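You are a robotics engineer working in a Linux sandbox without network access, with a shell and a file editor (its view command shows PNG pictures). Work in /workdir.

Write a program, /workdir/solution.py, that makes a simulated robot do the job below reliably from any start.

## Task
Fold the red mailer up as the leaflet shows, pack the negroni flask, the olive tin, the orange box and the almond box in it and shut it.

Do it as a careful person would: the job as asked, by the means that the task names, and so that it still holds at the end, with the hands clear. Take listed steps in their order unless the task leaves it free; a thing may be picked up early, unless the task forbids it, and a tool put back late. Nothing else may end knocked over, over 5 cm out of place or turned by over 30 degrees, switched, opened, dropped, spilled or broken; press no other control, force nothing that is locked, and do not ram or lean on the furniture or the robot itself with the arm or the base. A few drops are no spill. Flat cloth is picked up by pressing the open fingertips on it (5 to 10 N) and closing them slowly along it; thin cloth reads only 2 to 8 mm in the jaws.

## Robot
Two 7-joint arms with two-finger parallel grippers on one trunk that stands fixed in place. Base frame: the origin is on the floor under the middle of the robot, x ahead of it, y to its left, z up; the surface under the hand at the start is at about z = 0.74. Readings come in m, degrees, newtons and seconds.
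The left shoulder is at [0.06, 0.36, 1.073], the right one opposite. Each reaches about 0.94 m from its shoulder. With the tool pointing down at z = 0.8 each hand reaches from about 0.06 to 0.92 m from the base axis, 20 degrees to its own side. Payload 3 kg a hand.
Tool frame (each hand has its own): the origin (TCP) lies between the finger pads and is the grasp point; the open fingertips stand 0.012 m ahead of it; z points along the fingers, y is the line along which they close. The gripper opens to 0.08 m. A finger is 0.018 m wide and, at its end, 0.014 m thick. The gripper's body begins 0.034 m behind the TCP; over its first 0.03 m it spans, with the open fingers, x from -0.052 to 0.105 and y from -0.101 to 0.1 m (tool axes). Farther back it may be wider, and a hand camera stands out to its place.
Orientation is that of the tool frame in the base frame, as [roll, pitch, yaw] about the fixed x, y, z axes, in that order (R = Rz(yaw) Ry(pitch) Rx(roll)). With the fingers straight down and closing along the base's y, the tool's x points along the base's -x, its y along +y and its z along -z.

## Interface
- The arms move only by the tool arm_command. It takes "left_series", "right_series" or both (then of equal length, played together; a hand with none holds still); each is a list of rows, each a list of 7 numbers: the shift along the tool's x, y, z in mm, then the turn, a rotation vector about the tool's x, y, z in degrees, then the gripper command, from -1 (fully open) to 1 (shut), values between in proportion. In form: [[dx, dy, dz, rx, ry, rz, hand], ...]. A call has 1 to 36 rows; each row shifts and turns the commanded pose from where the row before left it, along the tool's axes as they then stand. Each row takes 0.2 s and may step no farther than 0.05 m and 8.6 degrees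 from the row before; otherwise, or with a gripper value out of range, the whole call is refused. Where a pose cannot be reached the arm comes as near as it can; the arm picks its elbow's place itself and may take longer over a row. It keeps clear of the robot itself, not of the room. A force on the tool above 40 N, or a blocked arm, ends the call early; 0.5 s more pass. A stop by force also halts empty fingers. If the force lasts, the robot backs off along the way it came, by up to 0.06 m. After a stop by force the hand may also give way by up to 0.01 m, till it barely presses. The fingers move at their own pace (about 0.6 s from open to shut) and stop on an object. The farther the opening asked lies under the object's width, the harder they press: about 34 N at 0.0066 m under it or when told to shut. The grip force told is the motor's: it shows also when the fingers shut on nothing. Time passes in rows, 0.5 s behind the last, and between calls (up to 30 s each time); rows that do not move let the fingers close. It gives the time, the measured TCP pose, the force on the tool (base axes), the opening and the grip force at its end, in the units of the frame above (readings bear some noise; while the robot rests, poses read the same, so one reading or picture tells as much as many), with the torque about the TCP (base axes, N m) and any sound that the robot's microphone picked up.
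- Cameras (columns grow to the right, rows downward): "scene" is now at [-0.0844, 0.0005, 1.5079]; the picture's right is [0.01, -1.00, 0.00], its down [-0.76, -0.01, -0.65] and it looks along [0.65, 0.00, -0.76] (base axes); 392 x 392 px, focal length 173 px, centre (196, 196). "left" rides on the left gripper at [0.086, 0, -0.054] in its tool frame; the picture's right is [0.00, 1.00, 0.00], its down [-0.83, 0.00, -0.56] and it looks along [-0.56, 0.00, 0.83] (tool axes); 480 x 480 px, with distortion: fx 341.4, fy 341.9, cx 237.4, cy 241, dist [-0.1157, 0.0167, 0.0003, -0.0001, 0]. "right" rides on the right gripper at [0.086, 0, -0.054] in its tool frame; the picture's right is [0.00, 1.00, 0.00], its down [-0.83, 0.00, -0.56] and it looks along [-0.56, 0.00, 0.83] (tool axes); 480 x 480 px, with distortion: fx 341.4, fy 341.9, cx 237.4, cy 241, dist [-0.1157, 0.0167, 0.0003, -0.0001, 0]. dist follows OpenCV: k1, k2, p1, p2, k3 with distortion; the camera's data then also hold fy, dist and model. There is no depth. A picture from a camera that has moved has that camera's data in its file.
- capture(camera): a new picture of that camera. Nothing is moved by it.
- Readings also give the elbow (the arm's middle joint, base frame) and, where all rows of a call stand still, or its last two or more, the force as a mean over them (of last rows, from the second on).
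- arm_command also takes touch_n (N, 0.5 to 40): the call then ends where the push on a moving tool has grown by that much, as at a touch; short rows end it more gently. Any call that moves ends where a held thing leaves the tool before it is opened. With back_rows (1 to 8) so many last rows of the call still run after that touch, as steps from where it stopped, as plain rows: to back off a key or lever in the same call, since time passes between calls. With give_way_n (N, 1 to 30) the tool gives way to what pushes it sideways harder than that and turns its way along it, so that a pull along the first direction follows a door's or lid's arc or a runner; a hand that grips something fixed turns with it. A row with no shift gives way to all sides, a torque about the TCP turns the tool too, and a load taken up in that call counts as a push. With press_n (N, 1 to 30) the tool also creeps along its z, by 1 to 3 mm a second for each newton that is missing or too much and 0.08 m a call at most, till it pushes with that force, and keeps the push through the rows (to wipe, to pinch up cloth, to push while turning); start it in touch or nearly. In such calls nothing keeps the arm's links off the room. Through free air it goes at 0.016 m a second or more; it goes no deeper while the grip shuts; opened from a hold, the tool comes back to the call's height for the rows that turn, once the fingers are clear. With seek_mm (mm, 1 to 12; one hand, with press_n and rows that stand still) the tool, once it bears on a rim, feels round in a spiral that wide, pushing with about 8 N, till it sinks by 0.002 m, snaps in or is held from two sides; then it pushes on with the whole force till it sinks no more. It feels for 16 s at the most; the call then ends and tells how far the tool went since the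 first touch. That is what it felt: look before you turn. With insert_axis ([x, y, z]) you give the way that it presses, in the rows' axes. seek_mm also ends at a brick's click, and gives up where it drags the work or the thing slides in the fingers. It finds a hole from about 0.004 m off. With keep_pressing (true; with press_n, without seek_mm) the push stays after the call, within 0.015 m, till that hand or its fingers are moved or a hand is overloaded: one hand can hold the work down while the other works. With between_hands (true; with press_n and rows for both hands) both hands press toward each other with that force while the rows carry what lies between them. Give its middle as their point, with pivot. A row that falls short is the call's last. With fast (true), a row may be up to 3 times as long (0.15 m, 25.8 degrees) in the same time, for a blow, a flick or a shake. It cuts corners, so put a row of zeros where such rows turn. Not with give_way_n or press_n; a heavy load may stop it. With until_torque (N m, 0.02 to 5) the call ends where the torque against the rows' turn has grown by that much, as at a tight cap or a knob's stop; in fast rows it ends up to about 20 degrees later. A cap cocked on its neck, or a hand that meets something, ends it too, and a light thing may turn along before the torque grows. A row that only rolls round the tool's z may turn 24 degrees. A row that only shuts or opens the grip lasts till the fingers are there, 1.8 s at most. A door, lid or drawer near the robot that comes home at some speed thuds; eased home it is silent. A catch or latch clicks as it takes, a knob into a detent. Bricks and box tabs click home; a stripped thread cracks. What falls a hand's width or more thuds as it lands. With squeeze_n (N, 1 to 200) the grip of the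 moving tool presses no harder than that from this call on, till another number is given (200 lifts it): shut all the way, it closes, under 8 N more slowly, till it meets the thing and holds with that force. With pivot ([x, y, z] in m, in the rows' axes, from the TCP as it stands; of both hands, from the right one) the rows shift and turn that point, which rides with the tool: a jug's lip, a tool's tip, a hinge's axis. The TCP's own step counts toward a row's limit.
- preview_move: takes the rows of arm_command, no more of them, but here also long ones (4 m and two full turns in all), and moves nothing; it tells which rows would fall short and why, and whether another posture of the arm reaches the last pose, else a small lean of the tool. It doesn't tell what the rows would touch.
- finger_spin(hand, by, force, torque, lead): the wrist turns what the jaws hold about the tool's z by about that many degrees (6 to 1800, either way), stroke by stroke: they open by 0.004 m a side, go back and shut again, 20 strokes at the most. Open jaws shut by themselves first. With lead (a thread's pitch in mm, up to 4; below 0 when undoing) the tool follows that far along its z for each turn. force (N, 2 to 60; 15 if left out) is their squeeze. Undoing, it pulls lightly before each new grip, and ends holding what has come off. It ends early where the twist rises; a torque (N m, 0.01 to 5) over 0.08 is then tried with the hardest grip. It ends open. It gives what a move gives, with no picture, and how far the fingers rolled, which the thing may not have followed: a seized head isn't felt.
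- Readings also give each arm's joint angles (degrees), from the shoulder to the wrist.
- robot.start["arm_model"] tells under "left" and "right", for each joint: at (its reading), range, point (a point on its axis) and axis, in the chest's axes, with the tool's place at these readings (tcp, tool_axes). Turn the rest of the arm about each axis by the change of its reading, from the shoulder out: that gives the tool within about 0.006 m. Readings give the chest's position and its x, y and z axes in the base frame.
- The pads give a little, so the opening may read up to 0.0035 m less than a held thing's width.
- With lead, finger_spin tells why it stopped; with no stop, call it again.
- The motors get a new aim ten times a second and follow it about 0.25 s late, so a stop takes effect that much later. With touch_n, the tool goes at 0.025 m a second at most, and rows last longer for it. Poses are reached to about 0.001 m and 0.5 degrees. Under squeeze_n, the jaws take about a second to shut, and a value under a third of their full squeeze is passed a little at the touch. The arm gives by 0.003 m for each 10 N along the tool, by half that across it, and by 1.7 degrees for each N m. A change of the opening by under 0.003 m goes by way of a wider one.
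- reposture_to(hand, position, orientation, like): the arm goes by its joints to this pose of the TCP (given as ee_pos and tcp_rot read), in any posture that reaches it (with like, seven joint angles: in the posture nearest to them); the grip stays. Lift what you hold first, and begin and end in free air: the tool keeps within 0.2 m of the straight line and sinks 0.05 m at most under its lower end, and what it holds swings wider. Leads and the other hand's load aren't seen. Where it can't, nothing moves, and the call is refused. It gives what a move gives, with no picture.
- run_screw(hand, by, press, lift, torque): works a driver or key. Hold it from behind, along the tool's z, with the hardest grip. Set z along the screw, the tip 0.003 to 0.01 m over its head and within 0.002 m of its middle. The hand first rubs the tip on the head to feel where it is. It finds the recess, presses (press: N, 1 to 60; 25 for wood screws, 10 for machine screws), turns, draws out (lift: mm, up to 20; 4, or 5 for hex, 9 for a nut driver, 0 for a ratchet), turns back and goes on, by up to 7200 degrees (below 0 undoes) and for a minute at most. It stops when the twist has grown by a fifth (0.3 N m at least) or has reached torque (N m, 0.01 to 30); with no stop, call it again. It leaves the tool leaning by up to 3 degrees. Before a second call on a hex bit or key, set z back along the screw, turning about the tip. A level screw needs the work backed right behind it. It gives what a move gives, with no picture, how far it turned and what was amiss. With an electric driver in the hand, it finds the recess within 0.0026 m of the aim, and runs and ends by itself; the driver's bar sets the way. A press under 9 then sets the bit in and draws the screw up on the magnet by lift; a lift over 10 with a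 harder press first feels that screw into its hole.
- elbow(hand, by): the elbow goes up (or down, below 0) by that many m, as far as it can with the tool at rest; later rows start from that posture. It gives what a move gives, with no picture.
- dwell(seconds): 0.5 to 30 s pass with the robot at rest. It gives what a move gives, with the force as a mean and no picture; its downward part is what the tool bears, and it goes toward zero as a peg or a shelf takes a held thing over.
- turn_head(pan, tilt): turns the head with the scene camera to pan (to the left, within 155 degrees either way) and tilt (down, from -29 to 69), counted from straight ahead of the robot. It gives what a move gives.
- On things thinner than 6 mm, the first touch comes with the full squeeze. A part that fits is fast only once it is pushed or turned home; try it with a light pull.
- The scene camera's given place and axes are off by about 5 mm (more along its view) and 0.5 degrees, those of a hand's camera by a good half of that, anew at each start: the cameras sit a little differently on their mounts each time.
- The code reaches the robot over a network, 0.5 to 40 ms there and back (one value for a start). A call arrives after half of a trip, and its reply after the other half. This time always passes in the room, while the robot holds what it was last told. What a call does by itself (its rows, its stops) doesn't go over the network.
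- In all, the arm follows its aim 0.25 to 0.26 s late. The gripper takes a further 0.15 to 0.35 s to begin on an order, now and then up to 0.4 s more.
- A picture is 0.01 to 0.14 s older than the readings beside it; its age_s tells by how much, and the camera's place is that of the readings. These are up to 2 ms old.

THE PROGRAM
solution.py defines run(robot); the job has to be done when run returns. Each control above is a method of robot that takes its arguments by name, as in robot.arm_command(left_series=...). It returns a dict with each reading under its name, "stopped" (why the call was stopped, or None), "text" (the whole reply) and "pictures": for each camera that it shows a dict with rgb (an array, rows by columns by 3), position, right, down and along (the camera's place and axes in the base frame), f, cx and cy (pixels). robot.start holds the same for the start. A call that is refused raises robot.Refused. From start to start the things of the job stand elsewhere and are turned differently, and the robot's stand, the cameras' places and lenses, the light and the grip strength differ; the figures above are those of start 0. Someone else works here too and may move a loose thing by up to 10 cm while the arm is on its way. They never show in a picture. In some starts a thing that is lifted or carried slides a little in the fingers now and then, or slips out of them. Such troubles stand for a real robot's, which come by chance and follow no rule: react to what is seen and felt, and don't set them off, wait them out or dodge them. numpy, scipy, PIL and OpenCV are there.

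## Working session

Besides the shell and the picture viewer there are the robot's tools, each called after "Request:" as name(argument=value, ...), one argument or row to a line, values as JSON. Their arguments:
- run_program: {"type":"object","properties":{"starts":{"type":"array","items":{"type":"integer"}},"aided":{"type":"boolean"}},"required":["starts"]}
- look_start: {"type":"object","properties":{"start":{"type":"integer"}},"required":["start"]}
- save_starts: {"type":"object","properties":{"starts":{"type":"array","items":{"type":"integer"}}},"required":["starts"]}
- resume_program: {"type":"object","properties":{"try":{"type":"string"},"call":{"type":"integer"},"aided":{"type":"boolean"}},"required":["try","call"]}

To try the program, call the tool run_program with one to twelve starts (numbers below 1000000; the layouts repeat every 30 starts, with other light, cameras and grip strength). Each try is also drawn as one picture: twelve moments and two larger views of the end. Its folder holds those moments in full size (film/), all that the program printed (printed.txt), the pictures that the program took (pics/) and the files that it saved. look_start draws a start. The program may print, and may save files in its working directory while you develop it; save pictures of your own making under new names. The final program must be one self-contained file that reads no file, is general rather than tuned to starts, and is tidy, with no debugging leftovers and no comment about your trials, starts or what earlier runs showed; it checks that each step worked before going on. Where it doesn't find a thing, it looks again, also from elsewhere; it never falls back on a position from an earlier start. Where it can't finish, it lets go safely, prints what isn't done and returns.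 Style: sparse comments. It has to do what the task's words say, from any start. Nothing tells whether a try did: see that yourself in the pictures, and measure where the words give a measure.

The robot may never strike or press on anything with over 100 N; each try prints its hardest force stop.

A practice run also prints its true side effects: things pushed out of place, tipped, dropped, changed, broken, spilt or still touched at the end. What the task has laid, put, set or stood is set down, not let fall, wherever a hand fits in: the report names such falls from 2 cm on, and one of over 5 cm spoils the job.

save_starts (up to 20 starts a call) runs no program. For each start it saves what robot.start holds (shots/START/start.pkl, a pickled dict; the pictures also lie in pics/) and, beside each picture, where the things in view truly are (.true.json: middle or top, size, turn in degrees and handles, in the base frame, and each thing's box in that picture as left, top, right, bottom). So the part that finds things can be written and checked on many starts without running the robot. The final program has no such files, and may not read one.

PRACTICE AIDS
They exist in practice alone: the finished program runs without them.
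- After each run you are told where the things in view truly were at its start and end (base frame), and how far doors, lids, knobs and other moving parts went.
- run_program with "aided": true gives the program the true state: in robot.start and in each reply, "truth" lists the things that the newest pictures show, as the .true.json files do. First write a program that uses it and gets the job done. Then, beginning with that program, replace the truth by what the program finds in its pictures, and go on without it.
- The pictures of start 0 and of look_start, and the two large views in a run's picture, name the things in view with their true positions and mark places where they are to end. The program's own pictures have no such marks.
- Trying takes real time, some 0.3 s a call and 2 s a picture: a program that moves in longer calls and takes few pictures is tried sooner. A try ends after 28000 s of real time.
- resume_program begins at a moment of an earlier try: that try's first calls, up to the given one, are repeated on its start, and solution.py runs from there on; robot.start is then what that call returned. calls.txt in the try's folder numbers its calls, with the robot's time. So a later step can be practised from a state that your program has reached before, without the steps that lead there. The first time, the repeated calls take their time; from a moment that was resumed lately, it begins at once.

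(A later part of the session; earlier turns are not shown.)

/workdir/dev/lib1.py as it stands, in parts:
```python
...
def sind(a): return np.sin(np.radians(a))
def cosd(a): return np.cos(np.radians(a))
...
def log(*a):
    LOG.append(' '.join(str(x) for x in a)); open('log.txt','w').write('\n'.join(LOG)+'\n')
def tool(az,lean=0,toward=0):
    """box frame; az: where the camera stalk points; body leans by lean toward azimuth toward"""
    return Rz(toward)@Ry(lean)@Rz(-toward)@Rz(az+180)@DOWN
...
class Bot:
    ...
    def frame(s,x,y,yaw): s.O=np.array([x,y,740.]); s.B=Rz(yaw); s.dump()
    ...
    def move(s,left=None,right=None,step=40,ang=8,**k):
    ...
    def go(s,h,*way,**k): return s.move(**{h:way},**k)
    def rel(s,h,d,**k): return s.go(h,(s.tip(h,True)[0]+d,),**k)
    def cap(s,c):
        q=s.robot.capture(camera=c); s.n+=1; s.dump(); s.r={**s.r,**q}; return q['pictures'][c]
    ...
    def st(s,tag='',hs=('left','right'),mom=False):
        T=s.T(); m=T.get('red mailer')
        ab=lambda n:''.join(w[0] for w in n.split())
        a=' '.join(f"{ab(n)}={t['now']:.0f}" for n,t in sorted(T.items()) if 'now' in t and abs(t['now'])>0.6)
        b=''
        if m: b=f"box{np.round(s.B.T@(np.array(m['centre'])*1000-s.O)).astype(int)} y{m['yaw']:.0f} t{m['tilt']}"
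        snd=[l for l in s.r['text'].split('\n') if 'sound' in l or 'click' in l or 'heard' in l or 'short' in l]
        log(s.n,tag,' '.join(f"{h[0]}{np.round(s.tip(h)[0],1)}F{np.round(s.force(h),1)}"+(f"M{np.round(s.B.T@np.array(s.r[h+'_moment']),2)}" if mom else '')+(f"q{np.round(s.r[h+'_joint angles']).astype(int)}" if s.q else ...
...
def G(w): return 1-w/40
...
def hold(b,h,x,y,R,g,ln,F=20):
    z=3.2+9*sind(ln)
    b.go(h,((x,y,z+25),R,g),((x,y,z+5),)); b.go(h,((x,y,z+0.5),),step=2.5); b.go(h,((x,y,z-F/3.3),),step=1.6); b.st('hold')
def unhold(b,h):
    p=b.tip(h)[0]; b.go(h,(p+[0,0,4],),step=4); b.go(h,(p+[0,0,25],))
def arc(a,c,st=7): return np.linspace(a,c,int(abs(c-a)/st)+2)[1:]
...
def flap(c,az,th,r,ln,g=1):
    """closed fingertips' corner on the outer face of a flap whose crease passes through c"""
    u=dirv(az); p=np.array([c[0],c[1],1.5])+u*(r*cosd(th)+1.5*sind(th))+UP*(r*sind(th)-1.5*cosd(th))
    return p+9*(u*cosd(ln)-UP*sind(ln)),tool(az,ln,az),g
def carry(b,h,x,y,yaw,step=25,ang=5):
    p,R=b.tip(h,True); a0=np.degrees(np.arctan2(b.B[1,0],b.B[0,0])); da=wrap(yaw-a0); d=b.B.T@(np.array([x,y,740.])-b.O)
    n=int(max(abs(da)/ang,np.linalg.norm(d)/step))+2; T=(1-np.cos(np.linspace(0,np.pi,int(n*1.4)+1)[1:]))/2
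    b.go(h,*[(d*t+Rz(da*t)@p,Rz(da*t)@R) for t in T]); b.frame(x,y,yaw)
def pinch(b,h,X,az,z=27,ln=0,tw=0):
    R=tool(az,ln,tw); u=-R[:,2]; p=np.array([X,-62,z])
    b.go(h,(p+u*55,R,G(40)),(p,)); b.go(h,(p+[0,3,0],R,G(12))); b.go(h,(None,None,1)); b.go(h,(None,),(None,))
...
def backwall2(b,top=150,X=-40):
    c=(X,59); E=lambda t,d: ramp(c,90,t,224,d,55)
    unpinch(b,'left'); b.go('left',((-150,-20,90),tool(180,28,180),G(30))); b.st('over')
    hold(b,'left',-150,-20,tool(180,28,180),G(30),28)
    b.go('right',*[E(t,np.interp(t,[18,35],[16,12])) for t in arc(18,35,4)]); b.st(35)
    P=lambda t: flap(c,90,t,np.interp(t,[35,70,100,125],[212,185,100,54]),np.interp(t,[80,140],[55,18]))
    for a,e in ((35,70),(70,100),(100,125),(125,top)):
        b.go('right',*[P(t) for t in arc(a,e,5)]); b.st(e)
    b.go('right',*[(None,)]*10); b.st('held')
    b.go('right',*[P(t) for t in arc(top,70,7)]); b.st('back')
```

Request:
resume_program(
  try="037_start11",
  call=61,
  aided=true,
)

```text
start 11: the program ran to its end; ended at 105 s after 14 calls; force stops 0; side effects: parcel left side is still touched; parcel left roll is still touched; picture: runs/039_start11/film.png
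truly, at the start (base frame, m): red mailer middle [0.482, -0.016, 0.741], turned -97.0 degrees; negroni flask middle [0.531, 0.361, 0.749], turned -60.0 degrees; red mailer inside top [0.486, -0.017, 0.743], turned -97.0 degrees; olive tin middle [0.663, 0.245, 0.749], turned -61.0 degrees; orange box middle [0.517, -0.364, 0.749], turned -146.0 degrees; almond box middle [0.693, -0.383, 0.75], turned -96.0 degrees; red mailer right back ear middle [0.554, -0.147, 0.741], turned to 0.0 degrees (shut 90.0, open 0.0); red mailer right lid wing middle [0.645, -0.145, 0.741], turned to 0.0 degrees (shut 90.0, open 0.0); red mailer left inner wall middle [0.505, 0.175, 0.741], turned to 0.0 degrees (shut 90.0, open 0.0); red mailer left wall top middle [0.501, 0.143, 0.741], turned to 0.0 degrees (shut 90.0, open 0.0); red mailer right inner wall middle [0.459, -0.208, 0.741], turned to 0.0 degrees (shut 90.0, open 0.0); red mailer right wall top middle [0.463, -0.176, 0.741], turned to 0.0 degrees (shut 90.0, open 0.0); red mailer left back ear middle [0.583, 0.093, 0.741], turned to 0.0 degrees (shut 90.0, open 0.0); red mailer right outer wall middle [0.467, -0.144, 0.741], turned to -0.0 degrees (shut 90.0, open 0.0); red mailer left outer wall middle [0.497, 0.111, 0.741], turned to -0.0 degrees (shut 90.0, open 0.0); red mailer left lid wing middle [0.67, 0.07, 0.741], turned to 0.0 degrees (shut 90.0, open 0.0)
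truly, at the end (base frame, m): red mailer middle [0.426, 0.13, 0.742], turned 179.0 degrees; negroni flask middle [0.531, 0.361, 0.749], turned -60.0 degrees; red mailer inside top [0.426, 0.126, 0.743], turned 179.0 degrees; olive tin middle [0.663, 0.245, 0.749], turned -61.0 degrees; orange box middle [0.517, -0.364, 0.749], turned -146.0 degrees; almond box middle [0.693, -0.383, 0.75], turned -96.0 degrees; red mailer left wall top middle [0.587, 0.128, 0.741], turned to 1.0 degrees (shut 90.0, open 0.0); red mailer left outer wall middle [0.554, 0.128, 0.742], turned to -0.5 degrees (shut 90.0, open 0.0); red mailer left inner wall middle [0.619, 0.127, 0.742], turned to 0.5 degrees (shut 90.0, open 0.0); red mailer tuck flap middle [0.424, 0.021, 0.935], turned to 0.8 degrees (shut 90.0, open 0.0); red mailer left front ear middle [0.548, 0.197, 0.769], turned to -11.6 degrees (shut 90.0, open 0.0); red mailer left back ear middle [0.546, 0.061, 0.769], turned to -0.9 degrees (shut 90.0, open 0.0); red mailer lid middle [0.425, 0.041, 0.854], turned to 1.0 degrees (shut 90.0, open 0.0); red mailer left lid wing middle [0.533, 0.037, 0.855], turned to -5.5 degrees (shut 90.0, open 0.0); red mailer front wall middle [0.427, 0.193, 0.771], turned to 81.0 degrees (shut 90.0, open 0.0); red mailer back wall middle [0.425, 0.063, 0.77], turned to 74.6 degrees (shut 90.0, open 0.0)
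truly, parts that move: red mailer right back ear turns from 90 (shut) to 0 (open) degrees: 0 at the start, -9.3 to 0.2 on the way, -9.3 at the end; red mailer right lid wing turns from 90 (shut) to 0 (open) degrees: 0 at the start, 0 to 0.2 on the way, 0.2 at the end; red mailer left inner wall turns from 90 (shut) to 0 (open) degrees: 0 at the start, 0 to 0.5 on the way, 0.5 at the end; red mailer left wall top turns from 90 (shut) to 0 (open) degrees: 0 at the start, 0 to 2.6 on the way, 1 at the end; red mailer right inner wall turns from 90 (shut) to 0 (open) degrees: 0 at the start, 0 to 0 on the way, 0 at the end; red mailer right wall top turns from 90 (shut) to 0 (open) degrees: 0 at the start, 0 to 0 on the way, 0 at the end; red mailer left back ear turns from 90 (shut) to 0 (open) degrees: 0 at the start, -9.3 to 0.5 on the way, -0.9 at the end; red mailer right outer wall turns from 90 (shut) to 0 (open) degrees: -0 at the start, -0.1 to -0 on the way, -0.1 at the end
```

```bash
cd /workdir; dev/lg
```

```text
20:11:15
64 over l[-149.6 -20.3 90.2]F[0.9 0.2 -0.3] r[-38.4 264.2 51.7]F[0.7 0.7 -0.3] box[1 -6 11] y-180 t9 bw=2 fw=81 lfe=-12 low=1 l=2
67 hold l[-150.7 -19.9 6.8]F[6.9 -1.5 14.9] r[-38.3 264.3 51.7]F[-0.2 0.2 -1.8] box[0 -6 2] y-180 t0 bw=10 fw=81 lfe=-12 low=-1 lwt=1 l=8 tf=2
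68 35 l[-150.9 -19.9 6.8]F[5.3 -2. 16.4] r[-39.4 237.8 112.]F[-0.6 1.2 -0.6] box[0 -6 6] y-180 t1 bw=23 fw=81 lfe=-12 low=-1 lwt=3 l=12 tf=4
69 70 l[-151. -19.8 6.8]F[4.3 -0.8 14.3] r[-38.8 128.3 167.1]F[-0.2 0.2 -0.4] box[0 -6 2] y-180 t0 bw=60 fw=81 lfe=-12 lwt=1 l=12 tf=3
70 100 l[-151.1 -19.7 6.8]F[3.6 -0.6 13.7] r[-40.5 49.6 93.3]F[0.4 2. 0.6] box[0 -7 2] y-180 t0 bw=93 fw=81 lfe=-12 l=8 tf=1
71 125 l[-151.2 -19.7 6.8]F[2.6 -0.1 13.] r[-40.2 38.5 41.4]F[0.2 2.8 1.9] box[-1 -7 2] y-180 t0 bw=118 fw=81 lfe=-12 l=2 tf=1
72 150 l[-152. -19.9 6.7]F[2.2 -2.4 13.6] r[-40.7 23.7 31.1]F[2. 7.6 12.5] box[-1 -9 1] y179 t0 bw=139 fw=81 lbe=-5 lfe=-12 llw=-20 l=-2 rbe=-4 tf=1
73 held l[-152. -20. 6.7]F[2.8 -1.5 14.6] r[-40.9 22.8 30.2]F[0.6 4.2 9.7] box[-1 -9 1] y179 t0 bw=141 fw=81 lbe=-9 lfe=-12 llw=-22 l=-2 rbe=-9 tf=1
74 back l[-151.9 -19.9 6.7]F[2.7 -2.2 14.8] r[-39.2 128.8 166.5]F[1.2 -0.1 0.3] box[-1 -10 2] y179 t0 bw=75 fw=81 lbe=-1 lfe=-12 llw=-6 lwt=1 l=1 tf=1
```

```bash
cd /workdir; python3 - <<'E'
s=open('dev/lib1.py').read()
s=s.replace("((-150,-20,90),tool(180,28,180),G(30))","((-151,-22,90),tool(180,32,180),G(30))").replace("hold(b,'left',-150,-20,tool(180,28,180),G(30),28)","hold(b,'left',-151,-22,tool(180,32,180),G(30),32,22)")
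s=s.replace("P=lambda t: flap(c,90,t,np.interp(t,[35,70,100,125],[212,185,100,54])","P=lambda t: flap((X,54),90,t,np.interp(t,[35,70,100,125],[215,185,100,52])")
s+='''
def mir(m,az): return az if m>0 else 180-az
def earpose(m,s,psi,r,az,ln,z):
    R=tool(mir(m,az),ln,mir(m,az)); n=np.array([m*sind(psi),s*cosd(psi),0]); e=np.array([m*cosd(psi),-s*sind(psi),0])
    return np.array([95*m,62 if s>0 else -59,z])+r*e+n*(1.5+9*abs(n@R[:,0])+16*abs(n@R[:,1])),R,1
def ears(b,m,top=128):
    h='right' if m>0 else 'left'; I=np.interp
    B=lambda t: earpose(m,1,t,I(t,[0,50],[46,38]),I(t,[45,105],[0,-65]),I(t,[45,95],[39,18]),I(t,[45,95],[32,27]))
    F=lambda t: earpose(m,-1,t,38,-65,18,27)
    p,R,g=B(-30); out=np.array([m*70,0,0])
    b.go(h,(p+out+[0,0,80],R,1),(p+out*.5,),(p,)); b.st('behind')
    for a,c in ((-30,45),(45,95),(95,top)):
        b.go(h,*[B(t) for t in arc(a,c,8)]); b.st(c)
    b.cap('scene')
    b.go(h,*[B(t) for t in arc(top,85,10)],((m*150,-5,27),),((m*185,-20,27),F(0)[1]),((m*185,-100,27),),F(-30)); b.st('front')
    for a,c in ((-30,60),(60,top)):
        b.go(h,*[F(t) for t in arc(a,c,8)]); b.st(c)
    b.go(h,*[F(t) for t in arc(top,50,10)],((m*170,-30,40),)); b.st('ears')
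'''
open('dev/lib1.py','w').write(s)
E
dev/mk 037 61 <<'E'
def main(robot):
    b=Bot(robot); backwall2(b,154)
    unhold(b,'left')
    b.move(left=[((-175,-40,110),),((-110,-62,110),tool(180,20,180),G(40))],right=[((-40,260,220),tool(90))]); b.cap('scene'); fit_flat2(b)
    pinch(b,'left',-65,180,27,20,180); b.st('pinch')
    b.rel('left',[0,0,2]); b.go('right',((0,420,220),)); carry(b,'left',540,-30,180); carry(b,'left',540,-30,-90); b.rel('left',[0,0,-2]); b.cap('scene'); b.st('carried')
    b.q=True
    ears(b,1); b.cap('scene')
def fit_flat2(b):
    T=b.T(); a=np.array(T['left inner wall']['centre'])*1000; c=np.array(T['red mailer']['centre'])*1000; d=c-a
    b.frame(c[0],c[1],np.degrees(np.arctan2(d[1],d[0]))); log(b.O,d)
E
```

```text
(no output)
```

Request:
resume_program(
  try="037_start11",
  call=61,
  aided=true,
)

```text
start 11: the program ran to its end; ended at 137 s after 32 calls; force stops 0; side effects: parcel front is still touched; parcel right back ear is still touched; picture: runs/040_start11/film.png
truly, at the start (base frame, m): red mailer middle [0.482, -0.016, 0.741], turned -97.0 degrees; negroni flask middle [0.531, 0.361, 0.749], turned -60.0 degrees; red mailer inside top [0.486, -0.017, 0.743], turned -97.0 degrees; olive tin middle [0.663, 0.245, 0.749], turned -61.0 degrees; orange box middle [0.517, -0.364, 0.749], turned -146.0 degrees; almond box middle [0.693, -0.383, 0.75], turned -96.0 degrees; red mailer right back ear middle [0.554, -0.147, 0.741], turned to 0.0 degrees (shut 90.0, open 0.0); red mailer right lid wing middle [0.645, -0.145, 0.741], turned to 0.0 degrees (shut 90.0, open 0.0); red mailer left inner wall middle [0.505, 0.175, 0.741], turned to 0.0 degrees (shut 90.0, open 0.0); red mailer left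 wall top middle [0.501, 0.143, 0.741], turned to 0.0 degrees (shut 90.0, open 0.0); red mailer right inner wall middle [0.459, -0.208, 0.741], turned to 0.0 degrees (shut 90.0, open 0.0); red mailer right wall top middle [0.463, -0.176, 0.741], turned to 0.0 degrees (shut 90.0, open 0.0); red mailer left back ear middle [0.583, 0.093, 0.741], turned to 0.0 degrees (shut 90.0, open 0.0); red mailer right outer wall middle [0.467, -0.144, 0.741], turned to -0.0 degrees (shut 90.0, open 0.0); red mailer left outer wall middle [0.497, 0.111, 0.741], turned to -0.0 degrees (shut 90.0, open 0.0); red mailer left lid wing middle [0.67, 0.07, 0.741], turned to 0.0 degrees (shut 90.0, open 0.0)
truly, at the end (base frame, m): red mailer middle [0.541, -0.03, 0.743], turned -90.0 degrees; negroni flask middle [0.531, 0.361, 0.749], turned -60.0 degrees; red mailer inside top [0.545, -0.03, 0.744], turned -90.0 degrees; olive tin middle [0.663, 0.245, 0.749], turned -61.0 degrees; orange box middle [0.517, -0.364, 0.749], turned -146.0 degrees; almond box middle [0.693, -0.383, 0.75], turned -96.0 degrees; red mailer right back ear middle [0.579, -0.116, 0.775], turned to 108.4 degrees (shut 90.0, open 0.0); red mailer right outer wall middle [0.541, -0.158, 0.744], turned to -1.7 degrees (shut 90.0, open 0.0); red mailer left front ear middle [0.476, 0.09, 0.769], turned to -11.5 degrees (shut 90.0, open 0.0); red mailer front wall middle [0.482, -0.03, 0.772], turned to 89.7 degrees (shut 90.0, open 0.0); red mailer right wall top middle [0.542, -0.191, 0.743], turned to 1.1 degrees (shut 90.0, open 0.0); red mailer right front ear middle [0.477, -0.151, 0.773], turned to -11.5 degrees (shut 90.0, open 0.0); red mailer left outer wall middle [0.54, 0.098, 0.742], turned to 0.9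 degrees (shut 90.0, open 0.0); red mailer right inner wall middle [0.542, -0.223, 0.744], turned to 1.2 degrees (shut 90.0, open 0.0); red mailer right lid wing middle [0.612, -0.137, 0.861], turned to -0.5 degrees (shut 90.0, open 0.0); red mailer back wall middle [0.604, -0.029, 0.772], turned to 82.6 degrees (shut 90.0, open 0.0)
truly, parts that move: red mailer right back ear turns from 90 (shut) to 0 (open) degrees: 0 at the start, -20.7 to 108.6 on the way, 108.4 at the end; red mailer right lid wing turns from 90 (shut) to 0 (open) degrees: 0 at the start, -0.5 to 1.8 on the way, -0.5 at the end; red mailer left inner wall turns from 90 (shut) to 0 (open) degrees: 0 at the start, 0 to 0.6 on the way, 0.6 at the end; red mailer left wall top turns from 90 (shut) to 0 (open) degrees: 0 at the start, 0 to 2.3 on the way, 0.7 at the end; red mailer right inner wall turns from 90 (shut) to 0 (open) degrees: 0 at the start, 0 to 1.2 on the way, 1.2 at the end; red mailer right wall top turns from 90 (shut) to 0 (open) degrees: 0 at the start, 0 to 1.1 on the way, 1.1 at the end; red mailer left back ear turns from 90 (shut) to 0 (open) degrees: 0 at the start, -20.7 to 0.5 on the way, -6.2 at the end; red mailer right outer wall turns from 90 (shut) to 0 (open) degrees: -0 at the start, -1.7 to 0.1 on the way, -1.7 at the end
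```

```bash
cd /workdir; dev/lg
```

```text
20:15:12
64 over l[-151. -23.3 89.1]F[0.9 -0.3 -0.8] r[-38.8 264.5 51.5]F[0.4 0.7 -0.5] box[1 -5 11] y-180 t9 bw=2 fw=81 lfe=-12 low=1 l=2
67 hold l[-151.1 -21.9 7.5]F[7.3 -2.4 16.7] r[-38.3 264.2 51.7]F[-0. 0.1 -1.8] box[1 -6 3] y-180 t0 bw=10 fw=81 lfe=-12 low=-1 lwt=1 l=8 tf=2
68 35 l[-151.4 -21.8 7.5]F[6. -2.8 17.6] r[-39.5 237.8 111.8]F[0.6 1.7 -1.7] box[1 -6 5] y-180 t1 bw=23 fw=81 lfe=-12 low=-2 lwt=2 l=12 tf=3
69 70 l[-151.5 -21.8 7.5]F[4.5 -2.1 16.8] r[-39.8 123.4 167.2]F[0.5 0.9 -0.3] box[1 -7 2] y-180 t0 bw=61 fw=81 lfe=-12 l=12 tf=2
70 100 l[-151.5 -21.5 7.5]F[3.6 -1.4 16.1] r[-40.1 44.4 93.8]F[0.2 2.1 2.2] box[1 -7 2] y-180 t0 bw=95 fw=81 lfe=-12 l=10 tf=1
71 125 l[-151.6 -21.3 7.4]F[3.9 -0.1 15.5] r[-40. 34.6 39.6]F[0.7 2.1 2.5] box[1 -7 1] y-180 t0 bw=123 fw=81 lfe=-12 l=4 tf=1
72 154 l[-153.1 -22.2 7.7]F[0.3 -2.6 14.7] r[-40.7 18.1 30.]F[3.7 9.4 18.2] box[-1 -13 1] y178 t0 bw=142 fw=81 lbe=-8 lfe=-12 l=4 rbe=-7 tf=1
73 held l[-153.1 -22.1 7.7]F[0.2 -2. 15.1] r[-40.8 16.1 27.2]F[0.6 1.8 13.3] box[-1 -13 1] y178 t0 bw=146 fw=81 lbe=-21 lfe=-12 l=4 rbe=-21 tf=1
74 back l[-153.1 -22.1 7.6]F[0.7 -2.2 14.6] r[-40. 123.5 166.]F[-0.5 0.9 0.1] box[-1 -13 2] y178 t0 bw=78 fw=81 lbe=-6 lfe=-12 lwt=1 l=4 tf=1
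[426. 133. 740.] [-193. 6. 0.]
82 pinch l[-65.4 -58.7 27.3]F[0.2 -0.1 0.1] r[-47.6 271.6 217.2]F[0.6 0.3 0.3] box[0 0 2] y178 t0 bw=75 fw=90 lbe=-6 lfe=-12 lwt=1 l=4 tf=1
88 carried l[-65. -58.6 27.4]F[-0.4 0.1 0.1] r[255.4 -126.1 219.2]F[0.6 -0.4 0.3] box[1 1 2] y-90 t0 bw=72 fw=90 lbe=-6 lfe=-12 lwt=1 l=4 rfe=-12
89 behind l[-66.4 -57.5 27.6]F[-4.5 -0.3 -1.]q[17 30 21 133 44 9 -98] r[127.7 103. 31.1]F[4. 1.1 0.]q[-17 44 31 113 39 28 -120] box[-4 6 3] y-86 t1 fw=90 lbe=-6 lfe=-12 low=1 lwt=1 rbe=-6 rlw=2
90 45 l[-66. -58.3 27.3]F[-2.3 -1.4 -0.7]q[17 30 21 133 44 10 -98] r[136. 47.4 30.8]F[2.4 1.3 0.2]q[-23 40 37 125 45 23 -126] box[0 0 3] y-90 t1 fw=91 lbe=-6 lfe=-12 low=1 lwt=1 rbe=34 rfe=-12 row=-2
91 95 l[-65.3 -58.5 27.7]F[-0.3 -0.7 1.5]q[19 30 20 133 43 10 -97] r[111.1 23.1 26.1]F[1.2 -0. 0.3]q[29 31 2 130 59 0 -64] box[1 1 3] y-90 t1 bw=86 fw=90 lfe=-12 low=1 lwt=1 rbe=91 rfe=-12 riw=1 row=-2 rwt=1
STOP stopped in row 4 (left hand): the arm was blocked (arm near the other arm); the commanded pose is now the measured one
92 stop l[-65.8 -58.9 27.7]F[-1.3 1.3 0.]q[19 30 20 133 43 10 -97] r[98.1 20.9 26.]F[0.9 0.3 0.4]q[29 31 1 134 32 -4 -27] box[0 1 3] y-90 t1 bw=83 fw=90 lfe=-12 low=1 lwt=1 rbe=109 rfe=-12 riw=1 row=-2 rwt=1
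aborted
```

```bash
cd /workdir; ls; ls dev; cat dev/lib1.py; cat dev/mk; cat dev/lg
```

```text
dev
pics
runs
shots
solution.py
start0
all_a.png
all_b.png
arm.py
e.py
lg
lib0.py
lib1.py
mk
mont.py
rect.py
survey.py
t.py
top.py
v.png
v2.png
import numpy as np, cv2, pickle, time
from scipy.spatial.transform import Rotation as Rot
DOWN=np.diag([-1.,1,-1])
def Rx(a): return Rot.from_euler('x',a,degrees=True).as_matrix()
def Ry(a): return Rot.from_euler('y',a,degrees=True).as_matrix()
def Rz(a): return Rot.from_euler('z',a,degrees=True).as_matrix()
def sind(a): return np.sin(np.radians(a))
def cosd(a): return np.cos(np.radians(a))
LOG=[]
RESUME=None
class Abort(Exception): pass
def run(robot):
    try: main(robot)
    except Abort:
        log('aborted'); robot.capture(camera='scene')

def log(*a):
    LOG.append(' '.join(str(x) for x in a)); open('log.txt','w').write('\n'.join(LOG)+'\n')
def tool(az,lean=0,toward=0):
    """box frame; az: where the camera stalk points; body leans by lean toward azimuth toward"""
    return Rz(toward)@Ry(lean)@Rz(-toward)@Rz(az+180)@DOWN
def split(h,R):
    u=-R[:,2]; ax=np.array([-u[1],u[0],0]); sn=np.linalg.norm(ax)
    v=ax/sn*np.arctan2(sn,u[2]) if sn>1e-9 else ax
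    x=Rot.from_rotvec(-v).apply(R[:,0]); mid=100 if h=='left' else 260
    az=(np.degrees(np.arctan2(x[1],x[0]))-mid+180)%360+mid-180
    return np.array([*np.degrees(v[:2]),az])
def join(a): return Rot.from_rotvec([a[0],a[1],0],degrees=True).as_matrix()@Rz(a[2]+180)@DOWN
class Bot:
    def __init__(s,robot):
        s.robot=robot; s.r=robot.start
        s.cmd={h:s.meas(h) for h in ('left','right')}
        s.g={h:1-s.r[h+'_grip_width']/0.04 for h in s.cmd}
        s.g={h:float(np.clip(v,-1,1)) for h,v in s.g.items()}
        s.O=np.zeros(3); s.B=np.eye(3); s.n=0
        s.hist={}; s.soft=False; s.q=False
        if RESUME:
            s.n=RESUME['n']; s.O=np.array(RESUME['O']); s.B=np.array(RESUME['B']); s.g=RESUME['g']
            s.cmd={h:(np.array(p),np.array(R)) for h,(p,R) in RESUME['cmd'].items()}
    def dump(s):
        s.hist[s.n]=dict(n=s.n,O=s.O.tolist(),B=s.B.tolist(),g=dict(s.g),cmd={h:(p.tolist(),R.tolist()) for h,(p,R) in s.cmd.items()})
        pickle.dump(s.hist,open('state.pkl','wb'))
    def wait(s,t):
        s.r=s.robot.dwell(seconds=t); s.n+=1; s.dump()
    def meas(s,h):
        return np.array(s.r[h+'_ee_pos'])*1000, Rot.from_euler('xyz',s.r[h+'_tcp_rot'],degrees=True).as_matrix()
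    def frame(s,x,y,yaw): s.O=np.array([x,y,740.]); s.B=Rz(yaw); s.dump()
    def tip(s,h,cmd=False):
        p,R=s.cmd[h] if cmd else s.meas(h)
        return s.B.T@(p+R[:,2]*12-s.O), s.B.T@R
    def force(s,h): return s.B.T@np.array(s.r[h+'_contact_force'])
    def plan(s,h,way,step,ang):
        p,R=s.tip(h,True); g=s.g[h]; out=[]
        for w in way:
            p1=p if w[0] is None else np.array(w[0],float); R1=w[1] if len(w)>1 and w[1] is not None else R
            g=w[2] if len(w)>2 else g
            a0,a1=split(h,s.B@R),split(h,s.B@R1)
            n=int(max(1,np.ceil(np.linalg.norm(p1-p)/step-1e-6),np.ceil(np.linalg.norm(a1-a0)/ang-1e-6)))
            while True:
                seg=[]; last=s.O+s.B@p-(s.B@R)[:,2]*12; Rl=s.B@R; ok=True
                for i in range(1,n+1):
                    Ri=join(a0+(a1-a0)*i/n); q=s.O+s.B@(p+(p1-p)*i/n)-Ri[:,2]*12
                    ok&=np.linalg.norm(q-last)<49.5 and np.degrees(Rot.from_matrix(Rl.T@Ri).magnitude())<8.5
                    seg.append((q,Ri,g)); last,Rl=q,Ri
                if ok: break
                n+=1
            out+=seg
            p,R=p1,R1
        return out
    def move(s,left=None,right=None,step=40,ang=8,**k):
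        P={h:s.plan(h,w,step,ang) for h,w in (('left',left),('right',right)) if w}
        n=max(len(v) for v in P.values())
        for v in P.values(): v+=[v[-1]]*(n-len(v))
        for a in range(0,n,36):
            args={}
            for h,v in P.items():
                p,R=s.cmd[h]; rows=[]
                for p1,R1,g in v[a:a+36]:
                    rows.append([float(x) for x in (*(R.T@(p1-p)),*np.degrees(Rot.from_matrix(R.T@R1).as_rotvec()),g)]); p,R=p1,R1
                args[h+'_series']=rows; s.cmd[h]=(p,R); s.g[h]=g
            s.r=s.robot.arm_command(**args,**k); s.n+=1; s.dump()
            if s.r['stopped']:
                for h in (P if 'as much as was asked' in s.r['stopped'] else s.cmd): s.cmd[h]=s.meas(h)
                if 'as much as was asked' not in s.r['stopped']: log('STOP',s.r['stopped'])
                if 'as much as was asked' not in s.r['stopped'] and not s.soft: s.st('stop'); raise Abort()
                return False
        for h in P:
            e=np.linalg.norm(s.meas(h)[0]-s.cmd[h][0])
            if e>15: log('FAR',h,e,s.r['text']); raise Abort()
        return True
    def jump(s,h,p,R,like=None):
        W=s.B@R; q=s.O+s.B@np.array(p,float)-W[:,2]*12; t=s.r['clock']
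        az=split(h,W)[2]; j1=-np.degrees(np.arctan2(q[1]-(360 if h=='left' else -360),q[0]-60))
        if like is None: like=[j1,30,0,125,0,40,(az-180 if h=='left' else az-180)*-1+j1]
        if h=='left' and like[6]>119: like[6]-=360
        like[6]=float(np.clip((az-180+j1+45+180)%360-180-45,-209,119))
        s.r=s.robot.reposture_to(hand=h,position=[float(v) for v in q/1000],orientation=[float(v) for v in Rot.from_matrix(W).as_euler('xyz',degrees=True)],like=[float(v) for v in like])
        s.n+=1; s.cmd[h]=(q,W); s.dump(); s.st(f"jump {s.r['clock']-t:.1f}s {s.r['stopped']}",[h])
    def go(s,h,*way,**k): return s.move(**{h:way},**k)
    def rel(s,h,d,**k): return s.go(h,(s.tip(h,True)[0]+d,),**k)
    def cap(s,c):
        q=s.robot.capture(camera=c); s.n+=1; s.dump(); s.r={**s.r,**q}; return q['pictures'][c]
    def T(s): return {t['name'].replace('red mailer ',''):t for t in s.r.get('truth',[])}
    def sync(s):
        m=s.T()['red mailer']; s.frame(m['centre'][0]*1000,m['centre'][1]*1000,m['yaw'])
    def st(s,tag='',hs=('left','right'),mom=False):
        T=s.T(); m=T.get('red mailer')
        ab=lambda n:''.join(w[0] for w in n.split())
        a=' '.join(f"{ab(n)}={t['now']:.0f}" for n,t in sorted(T.items()) if 'now' in t and abs(t['now'])>0.6)
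        b=''
        if m: b=f"box{np.round(s.B.T@(np.array(m['centre'])*1000-s.O)).astype(int)} y{m['yaw']:.0f} t{m['tilt']}"
        snd=[l for l in s.r['text'].split('\n') if 'sound' in l or 'click' in l or 'heard' in l or 'short' in l]
        log(s.n,tag,' '.join(f"{h[0]}{np.round(s.tip(h)[0],1)}F{np.round(s.force(h),1)}"+(f"M{np.round(s.B.T@np.array(s.r[h+'_moment']),2)}" if mom else '')+(f"q{np.round(s.r[h+'_joint angles']).astype(int)}" if s.q else '') for h in hs),b,a,*snd)
    def settle(s,h,z,tol=0.35):
        for i in range(8):
            e=s.tip(h)[0][2]-z
            if abs(e)<tol: break
            s.rel(h,[0,0,-float(np.clip(e*0.7,-1.5,1.5))],step=0.5)
        return i
np.set_printoptions(suppress=True)
PIV={'back wall':(0,88.4),'lid':(0,175),'tuck flap':(0,258.5),'front wall':(0,-88)}
for _n,_s in (('left',-1),('right',1)):
    for _k,_v in {'outer wall':(128.3,0),'wall top':(160.8,0),'inner wall':(192.6,0),'back ear':(121,87.3),'front ear':(121,-87.3),'lid wing':(108,177.5)}.items(): PIV[_n+' '+_k]=(_s*_v[0],_v[1])
def fit_flat(b):
    T=b.T(); A=[(0,0)]+[PIV[n] for n in T if n in PIV]; W=[T['red mailer']['centre'][:2]]+[T[n]['centre'][:2] for n in T if n in PIV]
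    A=np.array(A,float); W=np.array(W)*1000; a=A-A.mean(0); w=W-W.mean(0)
    yaw=np.degrees(np.arctan2((a[:,0]*w[:,1]-a[:,1]*w[:,0]).sum(),(a*w).sum())); o=W.mean(0)-Rz(yaw)[:2,:2]@A.mean(0)
    b.frame(*o,yaw); log('frame',np.round(o,1),round(yaw,2),np.abs(A@Rz(yaw)[:2,:2].T+o-W).max().round(1))
def meanF(b,h):
    b.go(h,(None,),(None,),(None,),(None,),(None,)); return b.force(h)
def two(cA,cB,lean,inward,stalk_in=False):
    """pose whose fingertips' inner lower edges lie at cA and cB"""
    cA=np.array(cA,float); cB=np.array(cB,float); u=(cA-cB)/np.linalg.norm(cA-cB)
    i=np.array(inward,float); i=i-u*(i@u); i/=np.linalg.norm(i)
    up=np.cross(u,i); up*=np.sign(up[2])
    f=i*cosd(lean)+up*sind(lean); z=i*sind(lean)-up*cosd(lean)
    x=f if stalk_in else -f
    return (cA+cB)/2-9*f, np.stack([x,np.cross(z,x),z],1)
def wallpose(th,r,X=0,off=0,az=180,Y0=-59,z0=1.5):
    """hand along the front wall at angle th, tips r from the crease, off toward the outer face"""
    u=np.array([0,-cosd(th),sind(th)]); n=np.array([0,-sind(th),-cosd(th)])
    return np.array([X,Y0,z0])+r*u+off*n, tool(az,90-th,-90)
def wrap(a): return (a+180)%360-180
def drag(b,x,y,yaw,dz=2.0,step=8,n=4):
    """truth-aided two-handed drag of the flat blank"""
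    for it in range(n):
        b.cap('scene'); m=b.T()['red mailer']; c=np.array([*m['centre'][:2],0])*1000; a0=m['yaw']
        da=wrap(yaw-a0); c0=c+Rz(a0)@[0,55,0]; c1=np.array([x,y,0])+Rz(yaw)@[0,55,0]
        log('drag',np.round(c),a0,'left',np.round(c1-c0),da)
        if abs(da)<1.6 and np.linalg.norm(c1-c0)<5: break
        da=np.clip(da,-70,70); b.frame(0,0,0)
        def way(h,t,z):
            s=1 if h=='left' else -1; az=90*s+da*(t-0.5)
            return (c0+(c1-c0)*t+80*np.array([cosd(az),sind(az),0])+[0,0,z],tool(az,12,az+35*s),1)
        z0=3.2+9*sind(10)+14*sind(7)
        both=lambda ts,z,**k: b.move(**{h:[way(h,t,z) for t in ts] for h in ('left','right')},**k)
        if b.tip('left')[0][2]>100: both([0],100)
        both([0],z0+5); both([0],z0+1,step=3); both([0],z0-dz,step=1.5); b.st('press')
        N=int(max(abs(da)*80/57,np.linalg.norm(c1-c0))/step)+1
        both(np.linspace(0,1,N+1)[1:],z0-dz); b.st('end'); both([1],25)
    b.cap('scene'); b.sync()
def G(w): return 1-w/40
def fork(phi,g,Y,z,X=-35,az=180):
    """upper finger's inner tip corner at (Y,z)"""
    n=np.array([0,-sind(phi),-cosd(phi)]); return np.array([X,Y,z])+g/2*n,tool(az,90-phi,-90),G(g)
def preview(b,h,*way,step=45,ang=8):
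    p,R=b.cmd[h]; rows=[]
    for p1,R1,g in b.plan(h,way,step,ang):
        rows.append([float(x) for x in (*(R.T@(p1-p)),*np.degrees(Rot.from_matrix(R.T@R1).as_rotvec()),g)]); p,R=p1,R1
    q=b.robot.preview_move(**{h+'_series':rows[:36]}); b.n+=1; b.dump(); return len(rows),q['text']
def pushf(th,r,ln,X=0,g=-1):
    """inner fingertip corner on the outer face of the front wall"""
    c=np.array([X,-59-r*cosd(th)-1.5*sind(th),1.5+r*sind(th)-1.5*cosd(th)])
    return c-9*np.array([0,cosd(ln),sind(ln)]),tool(-90,ln,-90),g
def pushw(s,th,r,ln,X,g):
    """fingertip corner on the outer face of the front (s=-1) or back (s=1) wall"""
    c=np.array([X,s*(59+r*cosd(th)+1.5*sind(th)),1.5+r*sind(th)-1.5*cosd(th)])
    return c-9*np.array([0,-s*cosd(ln),sind(ln)]),tool(90*s,ln,90*s),g
def hold(b,h,x,y,R,g,ln,F=20):
    z=3.2+9*sind(ln)
    b.go(h,((x,y,z+25),R,g),((x,y,z+5),)); b.go(h,((x,y,z+0.5),),step=2.5); b.go(h,((x,y,z-F/3.3),),step=1.6); b.st('hold')
def unhold(b,h):
    p=b.tip(h)[0]; b.go(h,(p+[0,0,4],),step=4); b.go(h,(p+[0,0,25],))
def arc(a,c,st=7): return np.linspace(a,c,int(abs(c-a)/st)+2)[1:]
def dirv(a): return np.array([cosd(a),sind(a),0.])
UP=np.array([0,0,1.])
def flap(c,az,th,r,ln,g=1):
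    """closed fingertips' corner on the outer face of a flap whose crease passes through c"""
    u=dirv(az); p=np.array([c[0],c[1],1.5])+u*(r*cosd(th)+1.5*sind(th))+UP*(r*sind(th)-1.5*cosd(th))
    return p+9*(u*cosd(ln)-UP*sind(ln)),tool(az,ln,az),g
def carry(b,h,x,y,yaw,step=25,ang=5):
    p,R=b.tip(h,True); a0=np.degrees(np.arctan2(b.B[1,0],b.B[0,0])); da=wrap(yaw-a0); d=b.B.T@(np.array([x,y,740.])-b.O)
    n=int(max(abs(da)/ang,np.linalg.norm(d)/step))+2; T=(1-np.cos(np.linspace(0,np.pi,int(n*1.4)+1)[1:]))/2
    b.go(h,*[(d*t+Rz(da*t)@p,Rz(da*t)@R) for t in T]); b.frame(x,y,yaw)
def pinch(b,h,X,az,z=27,ln=0,tw=0):
    R=tool(az,ln,tw); u=-R[:,2]; p=np.array([X,-62,z])
    b.go(h,(p+u*55,R,G(40)),(p,)); b.go(h,(p+[0,3,0],R,G(12))); b.go(h,(None,None,1)); b.go(h,(None,),(None,))
def unpinch(b,h,up=60):
    b.go(h,(None,None,G(55))); p,R=b.tip(h,True); p=p+[0,-8,0]; b.go(h,(p,),(p-R[:,2]*up,))
def wing(b,s,top):
    h,o=('left','right') if s>0 else ('right','left'); az=90-90*s; c=(87*s,189)
    P=lambda t,r=40: flap(c,az,t,r,np.interp(t,[110,165],[18,8]))
    p,R,g=P(-20,58)
    b.move(**{h:[(p+[0,0,70],R,1)],o:[((-5*s,99,60),tool(az+180,22,az+180),-1)]}); b.st('over')
    hold(b,o,-5*s,99,tool(az+180,22,az+180),-1,22)
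    b.go(h,(p+[0,0,25],),P(-20,58),P(-20,47),step=15); b.st('under')
    b.go(h,*[P(t,np.interp(t,[-20,15,45],[47,43,40])) for t in arc(-20,90)]); b.st(90)
    b.go(h,*[P(t) for t in arc(90,150)]); b.st(150)
    b.go(h,*[P(t) for t in arc(150,top,4)],(None,),(None,),(None,)); b.st(top)
    b.go(h,*[P(t) for t in arc(top,80,10)],P(75,50)); b.st('back')
    unhold(b,o)
    b.move(**{k:[(b.tip(k)[0]*[1,1,0]+[0,0,70],)] for k in (h,o)})
def ramp(c,az,th,R,d,ln):
    """the flap's free edge lies d up the side of the closed fingers"""
    u=dirv(az); p=np.array([c[0],c[1],0])+R*(u*cosd(th)+UP*sind(th))-d*(u*sind(ln)+UP*cosd(ln))
    return p+9*(u*cosd(ln)-UP*sind(ln)),tool(az,ln,az),1

def turn(p,R,c,Q,d=(0,0,0)): return np.array(c)+Q@(p-c)+d,Q@R

def backwall(b,top=150,X=-40):
    c=(X,59); p0,R0=b.tip('left',True); E=lambda t,d: ramp(c,90,t,224,d,55); C=np.array([0,-59,0])
    p,R,g=E(18,16); H=lambda ln,z,y=0: turn(p0,R0,C,Rx(ln),(0,y,z))
    b.move(left=[H(0,30),H(43,115,-8)],right=[(p+[0,45,40],R,1),(p+[0,45,0],)]); b.wait(0.7); b.cap('scene'); b.st('lifted'); log(b.T()['tuck flap'])
    b.go('right',(p,))
    b.go('left',H(36,75,-10),H(15,40,-8),H(0,1,-1),step=20,ang=4); b.st('down')
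def backwall2(b,top=150,X=-40):
    c=(X,59); E=lambda t,d: ramp(c,90,t,224,d,55)
    unpinch(b,'left'); b.go('left',((-151,-22,90),tool(180,32,180),G(30))); b.st('over')
    hold(b,'left',-151,-22,tool(180,32,180),G(30),32,22)
    b.go('right',*[E(t,np.interp(t,[18,35],[16,12])) for t in arc(18,35,4)]); b.st(35)
    P=lambda t: flap((X,54),90,t,np.interp(t,[35,70,100,125],[215,185,100,52]),np.interp(t,[80,140],[55,18]))
    for a,e in ((35,70),(70,100),(100,125),(125,top)):
        b.go('right',*[P(t) for t in arc(a,e,5)]); b.st(e)
    b.go('right',*[(None,)]*10); b.st('held')
    b.go('right',*[P(t) for t in arc(top,70,7)]); b.st('back')

def mir(m,az): return az if m>0 else 180-az
def earpose(m,s,psi,r,az,ln,z):
    R=tool(mir(m,az),ln,mir(m,az)); n=np.array([m*sind(psi),s*cosd(psi),0]); e=np.array([m*cosd(psi),-s*sind(psi),0])
    return np.array([95*m,62 if s>0 else -59,z])+r*e+n*(1.5+9*abs(n@R[:,0])+16*abs(n@R[:,1])),R,1
def ears(b,m,top=128):
    h='right' if m>0 else 'left'; I=np.interp
    B=lambda t: earpose(m,1,t,I(t,[0,50],[46,38]),I(t,[45,105],[0,-65]),I(t,[45,95],[39,18]),I(t,[45,95],[32,27]))
    F=lambda t: earpose(m,-1,t,38,-65,18,27)
    p,R,g=B(-30); out=np.array([m*70,0,0])
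    b.go(h,(p+out+[0,0,80],R,1),(p+out*.5,),(p,)); b.st('behind')
    for a,c in ((-30,45),(45,95),(95,top)):
        b.go(h,*[B(t) for t in arc(a,c,8)]); b.st(c)
    b.cap('scene')
    b.go(h,*[B(t) for t in arc(top,85,10)],((m*150,-5,27),),((m*185,-20,27),F(0)[1]),((m*185,-100,27),),F(-30)); b.st('front')
    for a,c in ((-30,60),(60,top)):
        b.go(h,*[F(t) for t in arc(a,c,8)]); b.st(c)
    b.go(h,*[F(t) for t in arc(top,50,10)],((m*170,-30,40),)); b.st('ears')
#!/bin/bash
# mk [try call] < experiment
cd /workdir; cat > dev/e.py; cat dev/lib1.py > solution.py
if [ -n "$1" ]; then python3 -c "
import pickle,glob
print('RESUME=',pickle.load(open(glob.glob('runs/$1*/state.pkl')[0],'rb'))[$2])" >> solution.py; fi
cat dev/e.py >> solution.py
#!/bin/bash
cd /workdir; date +%T; d=$(ls -d runs/* | tail -1); grep -v -E "^(left_|right_|chest|head|clock)" $d/log.txt | sed -E 's/ +/ /g; s/\[ /[/g; s/ \]/]/g'
```

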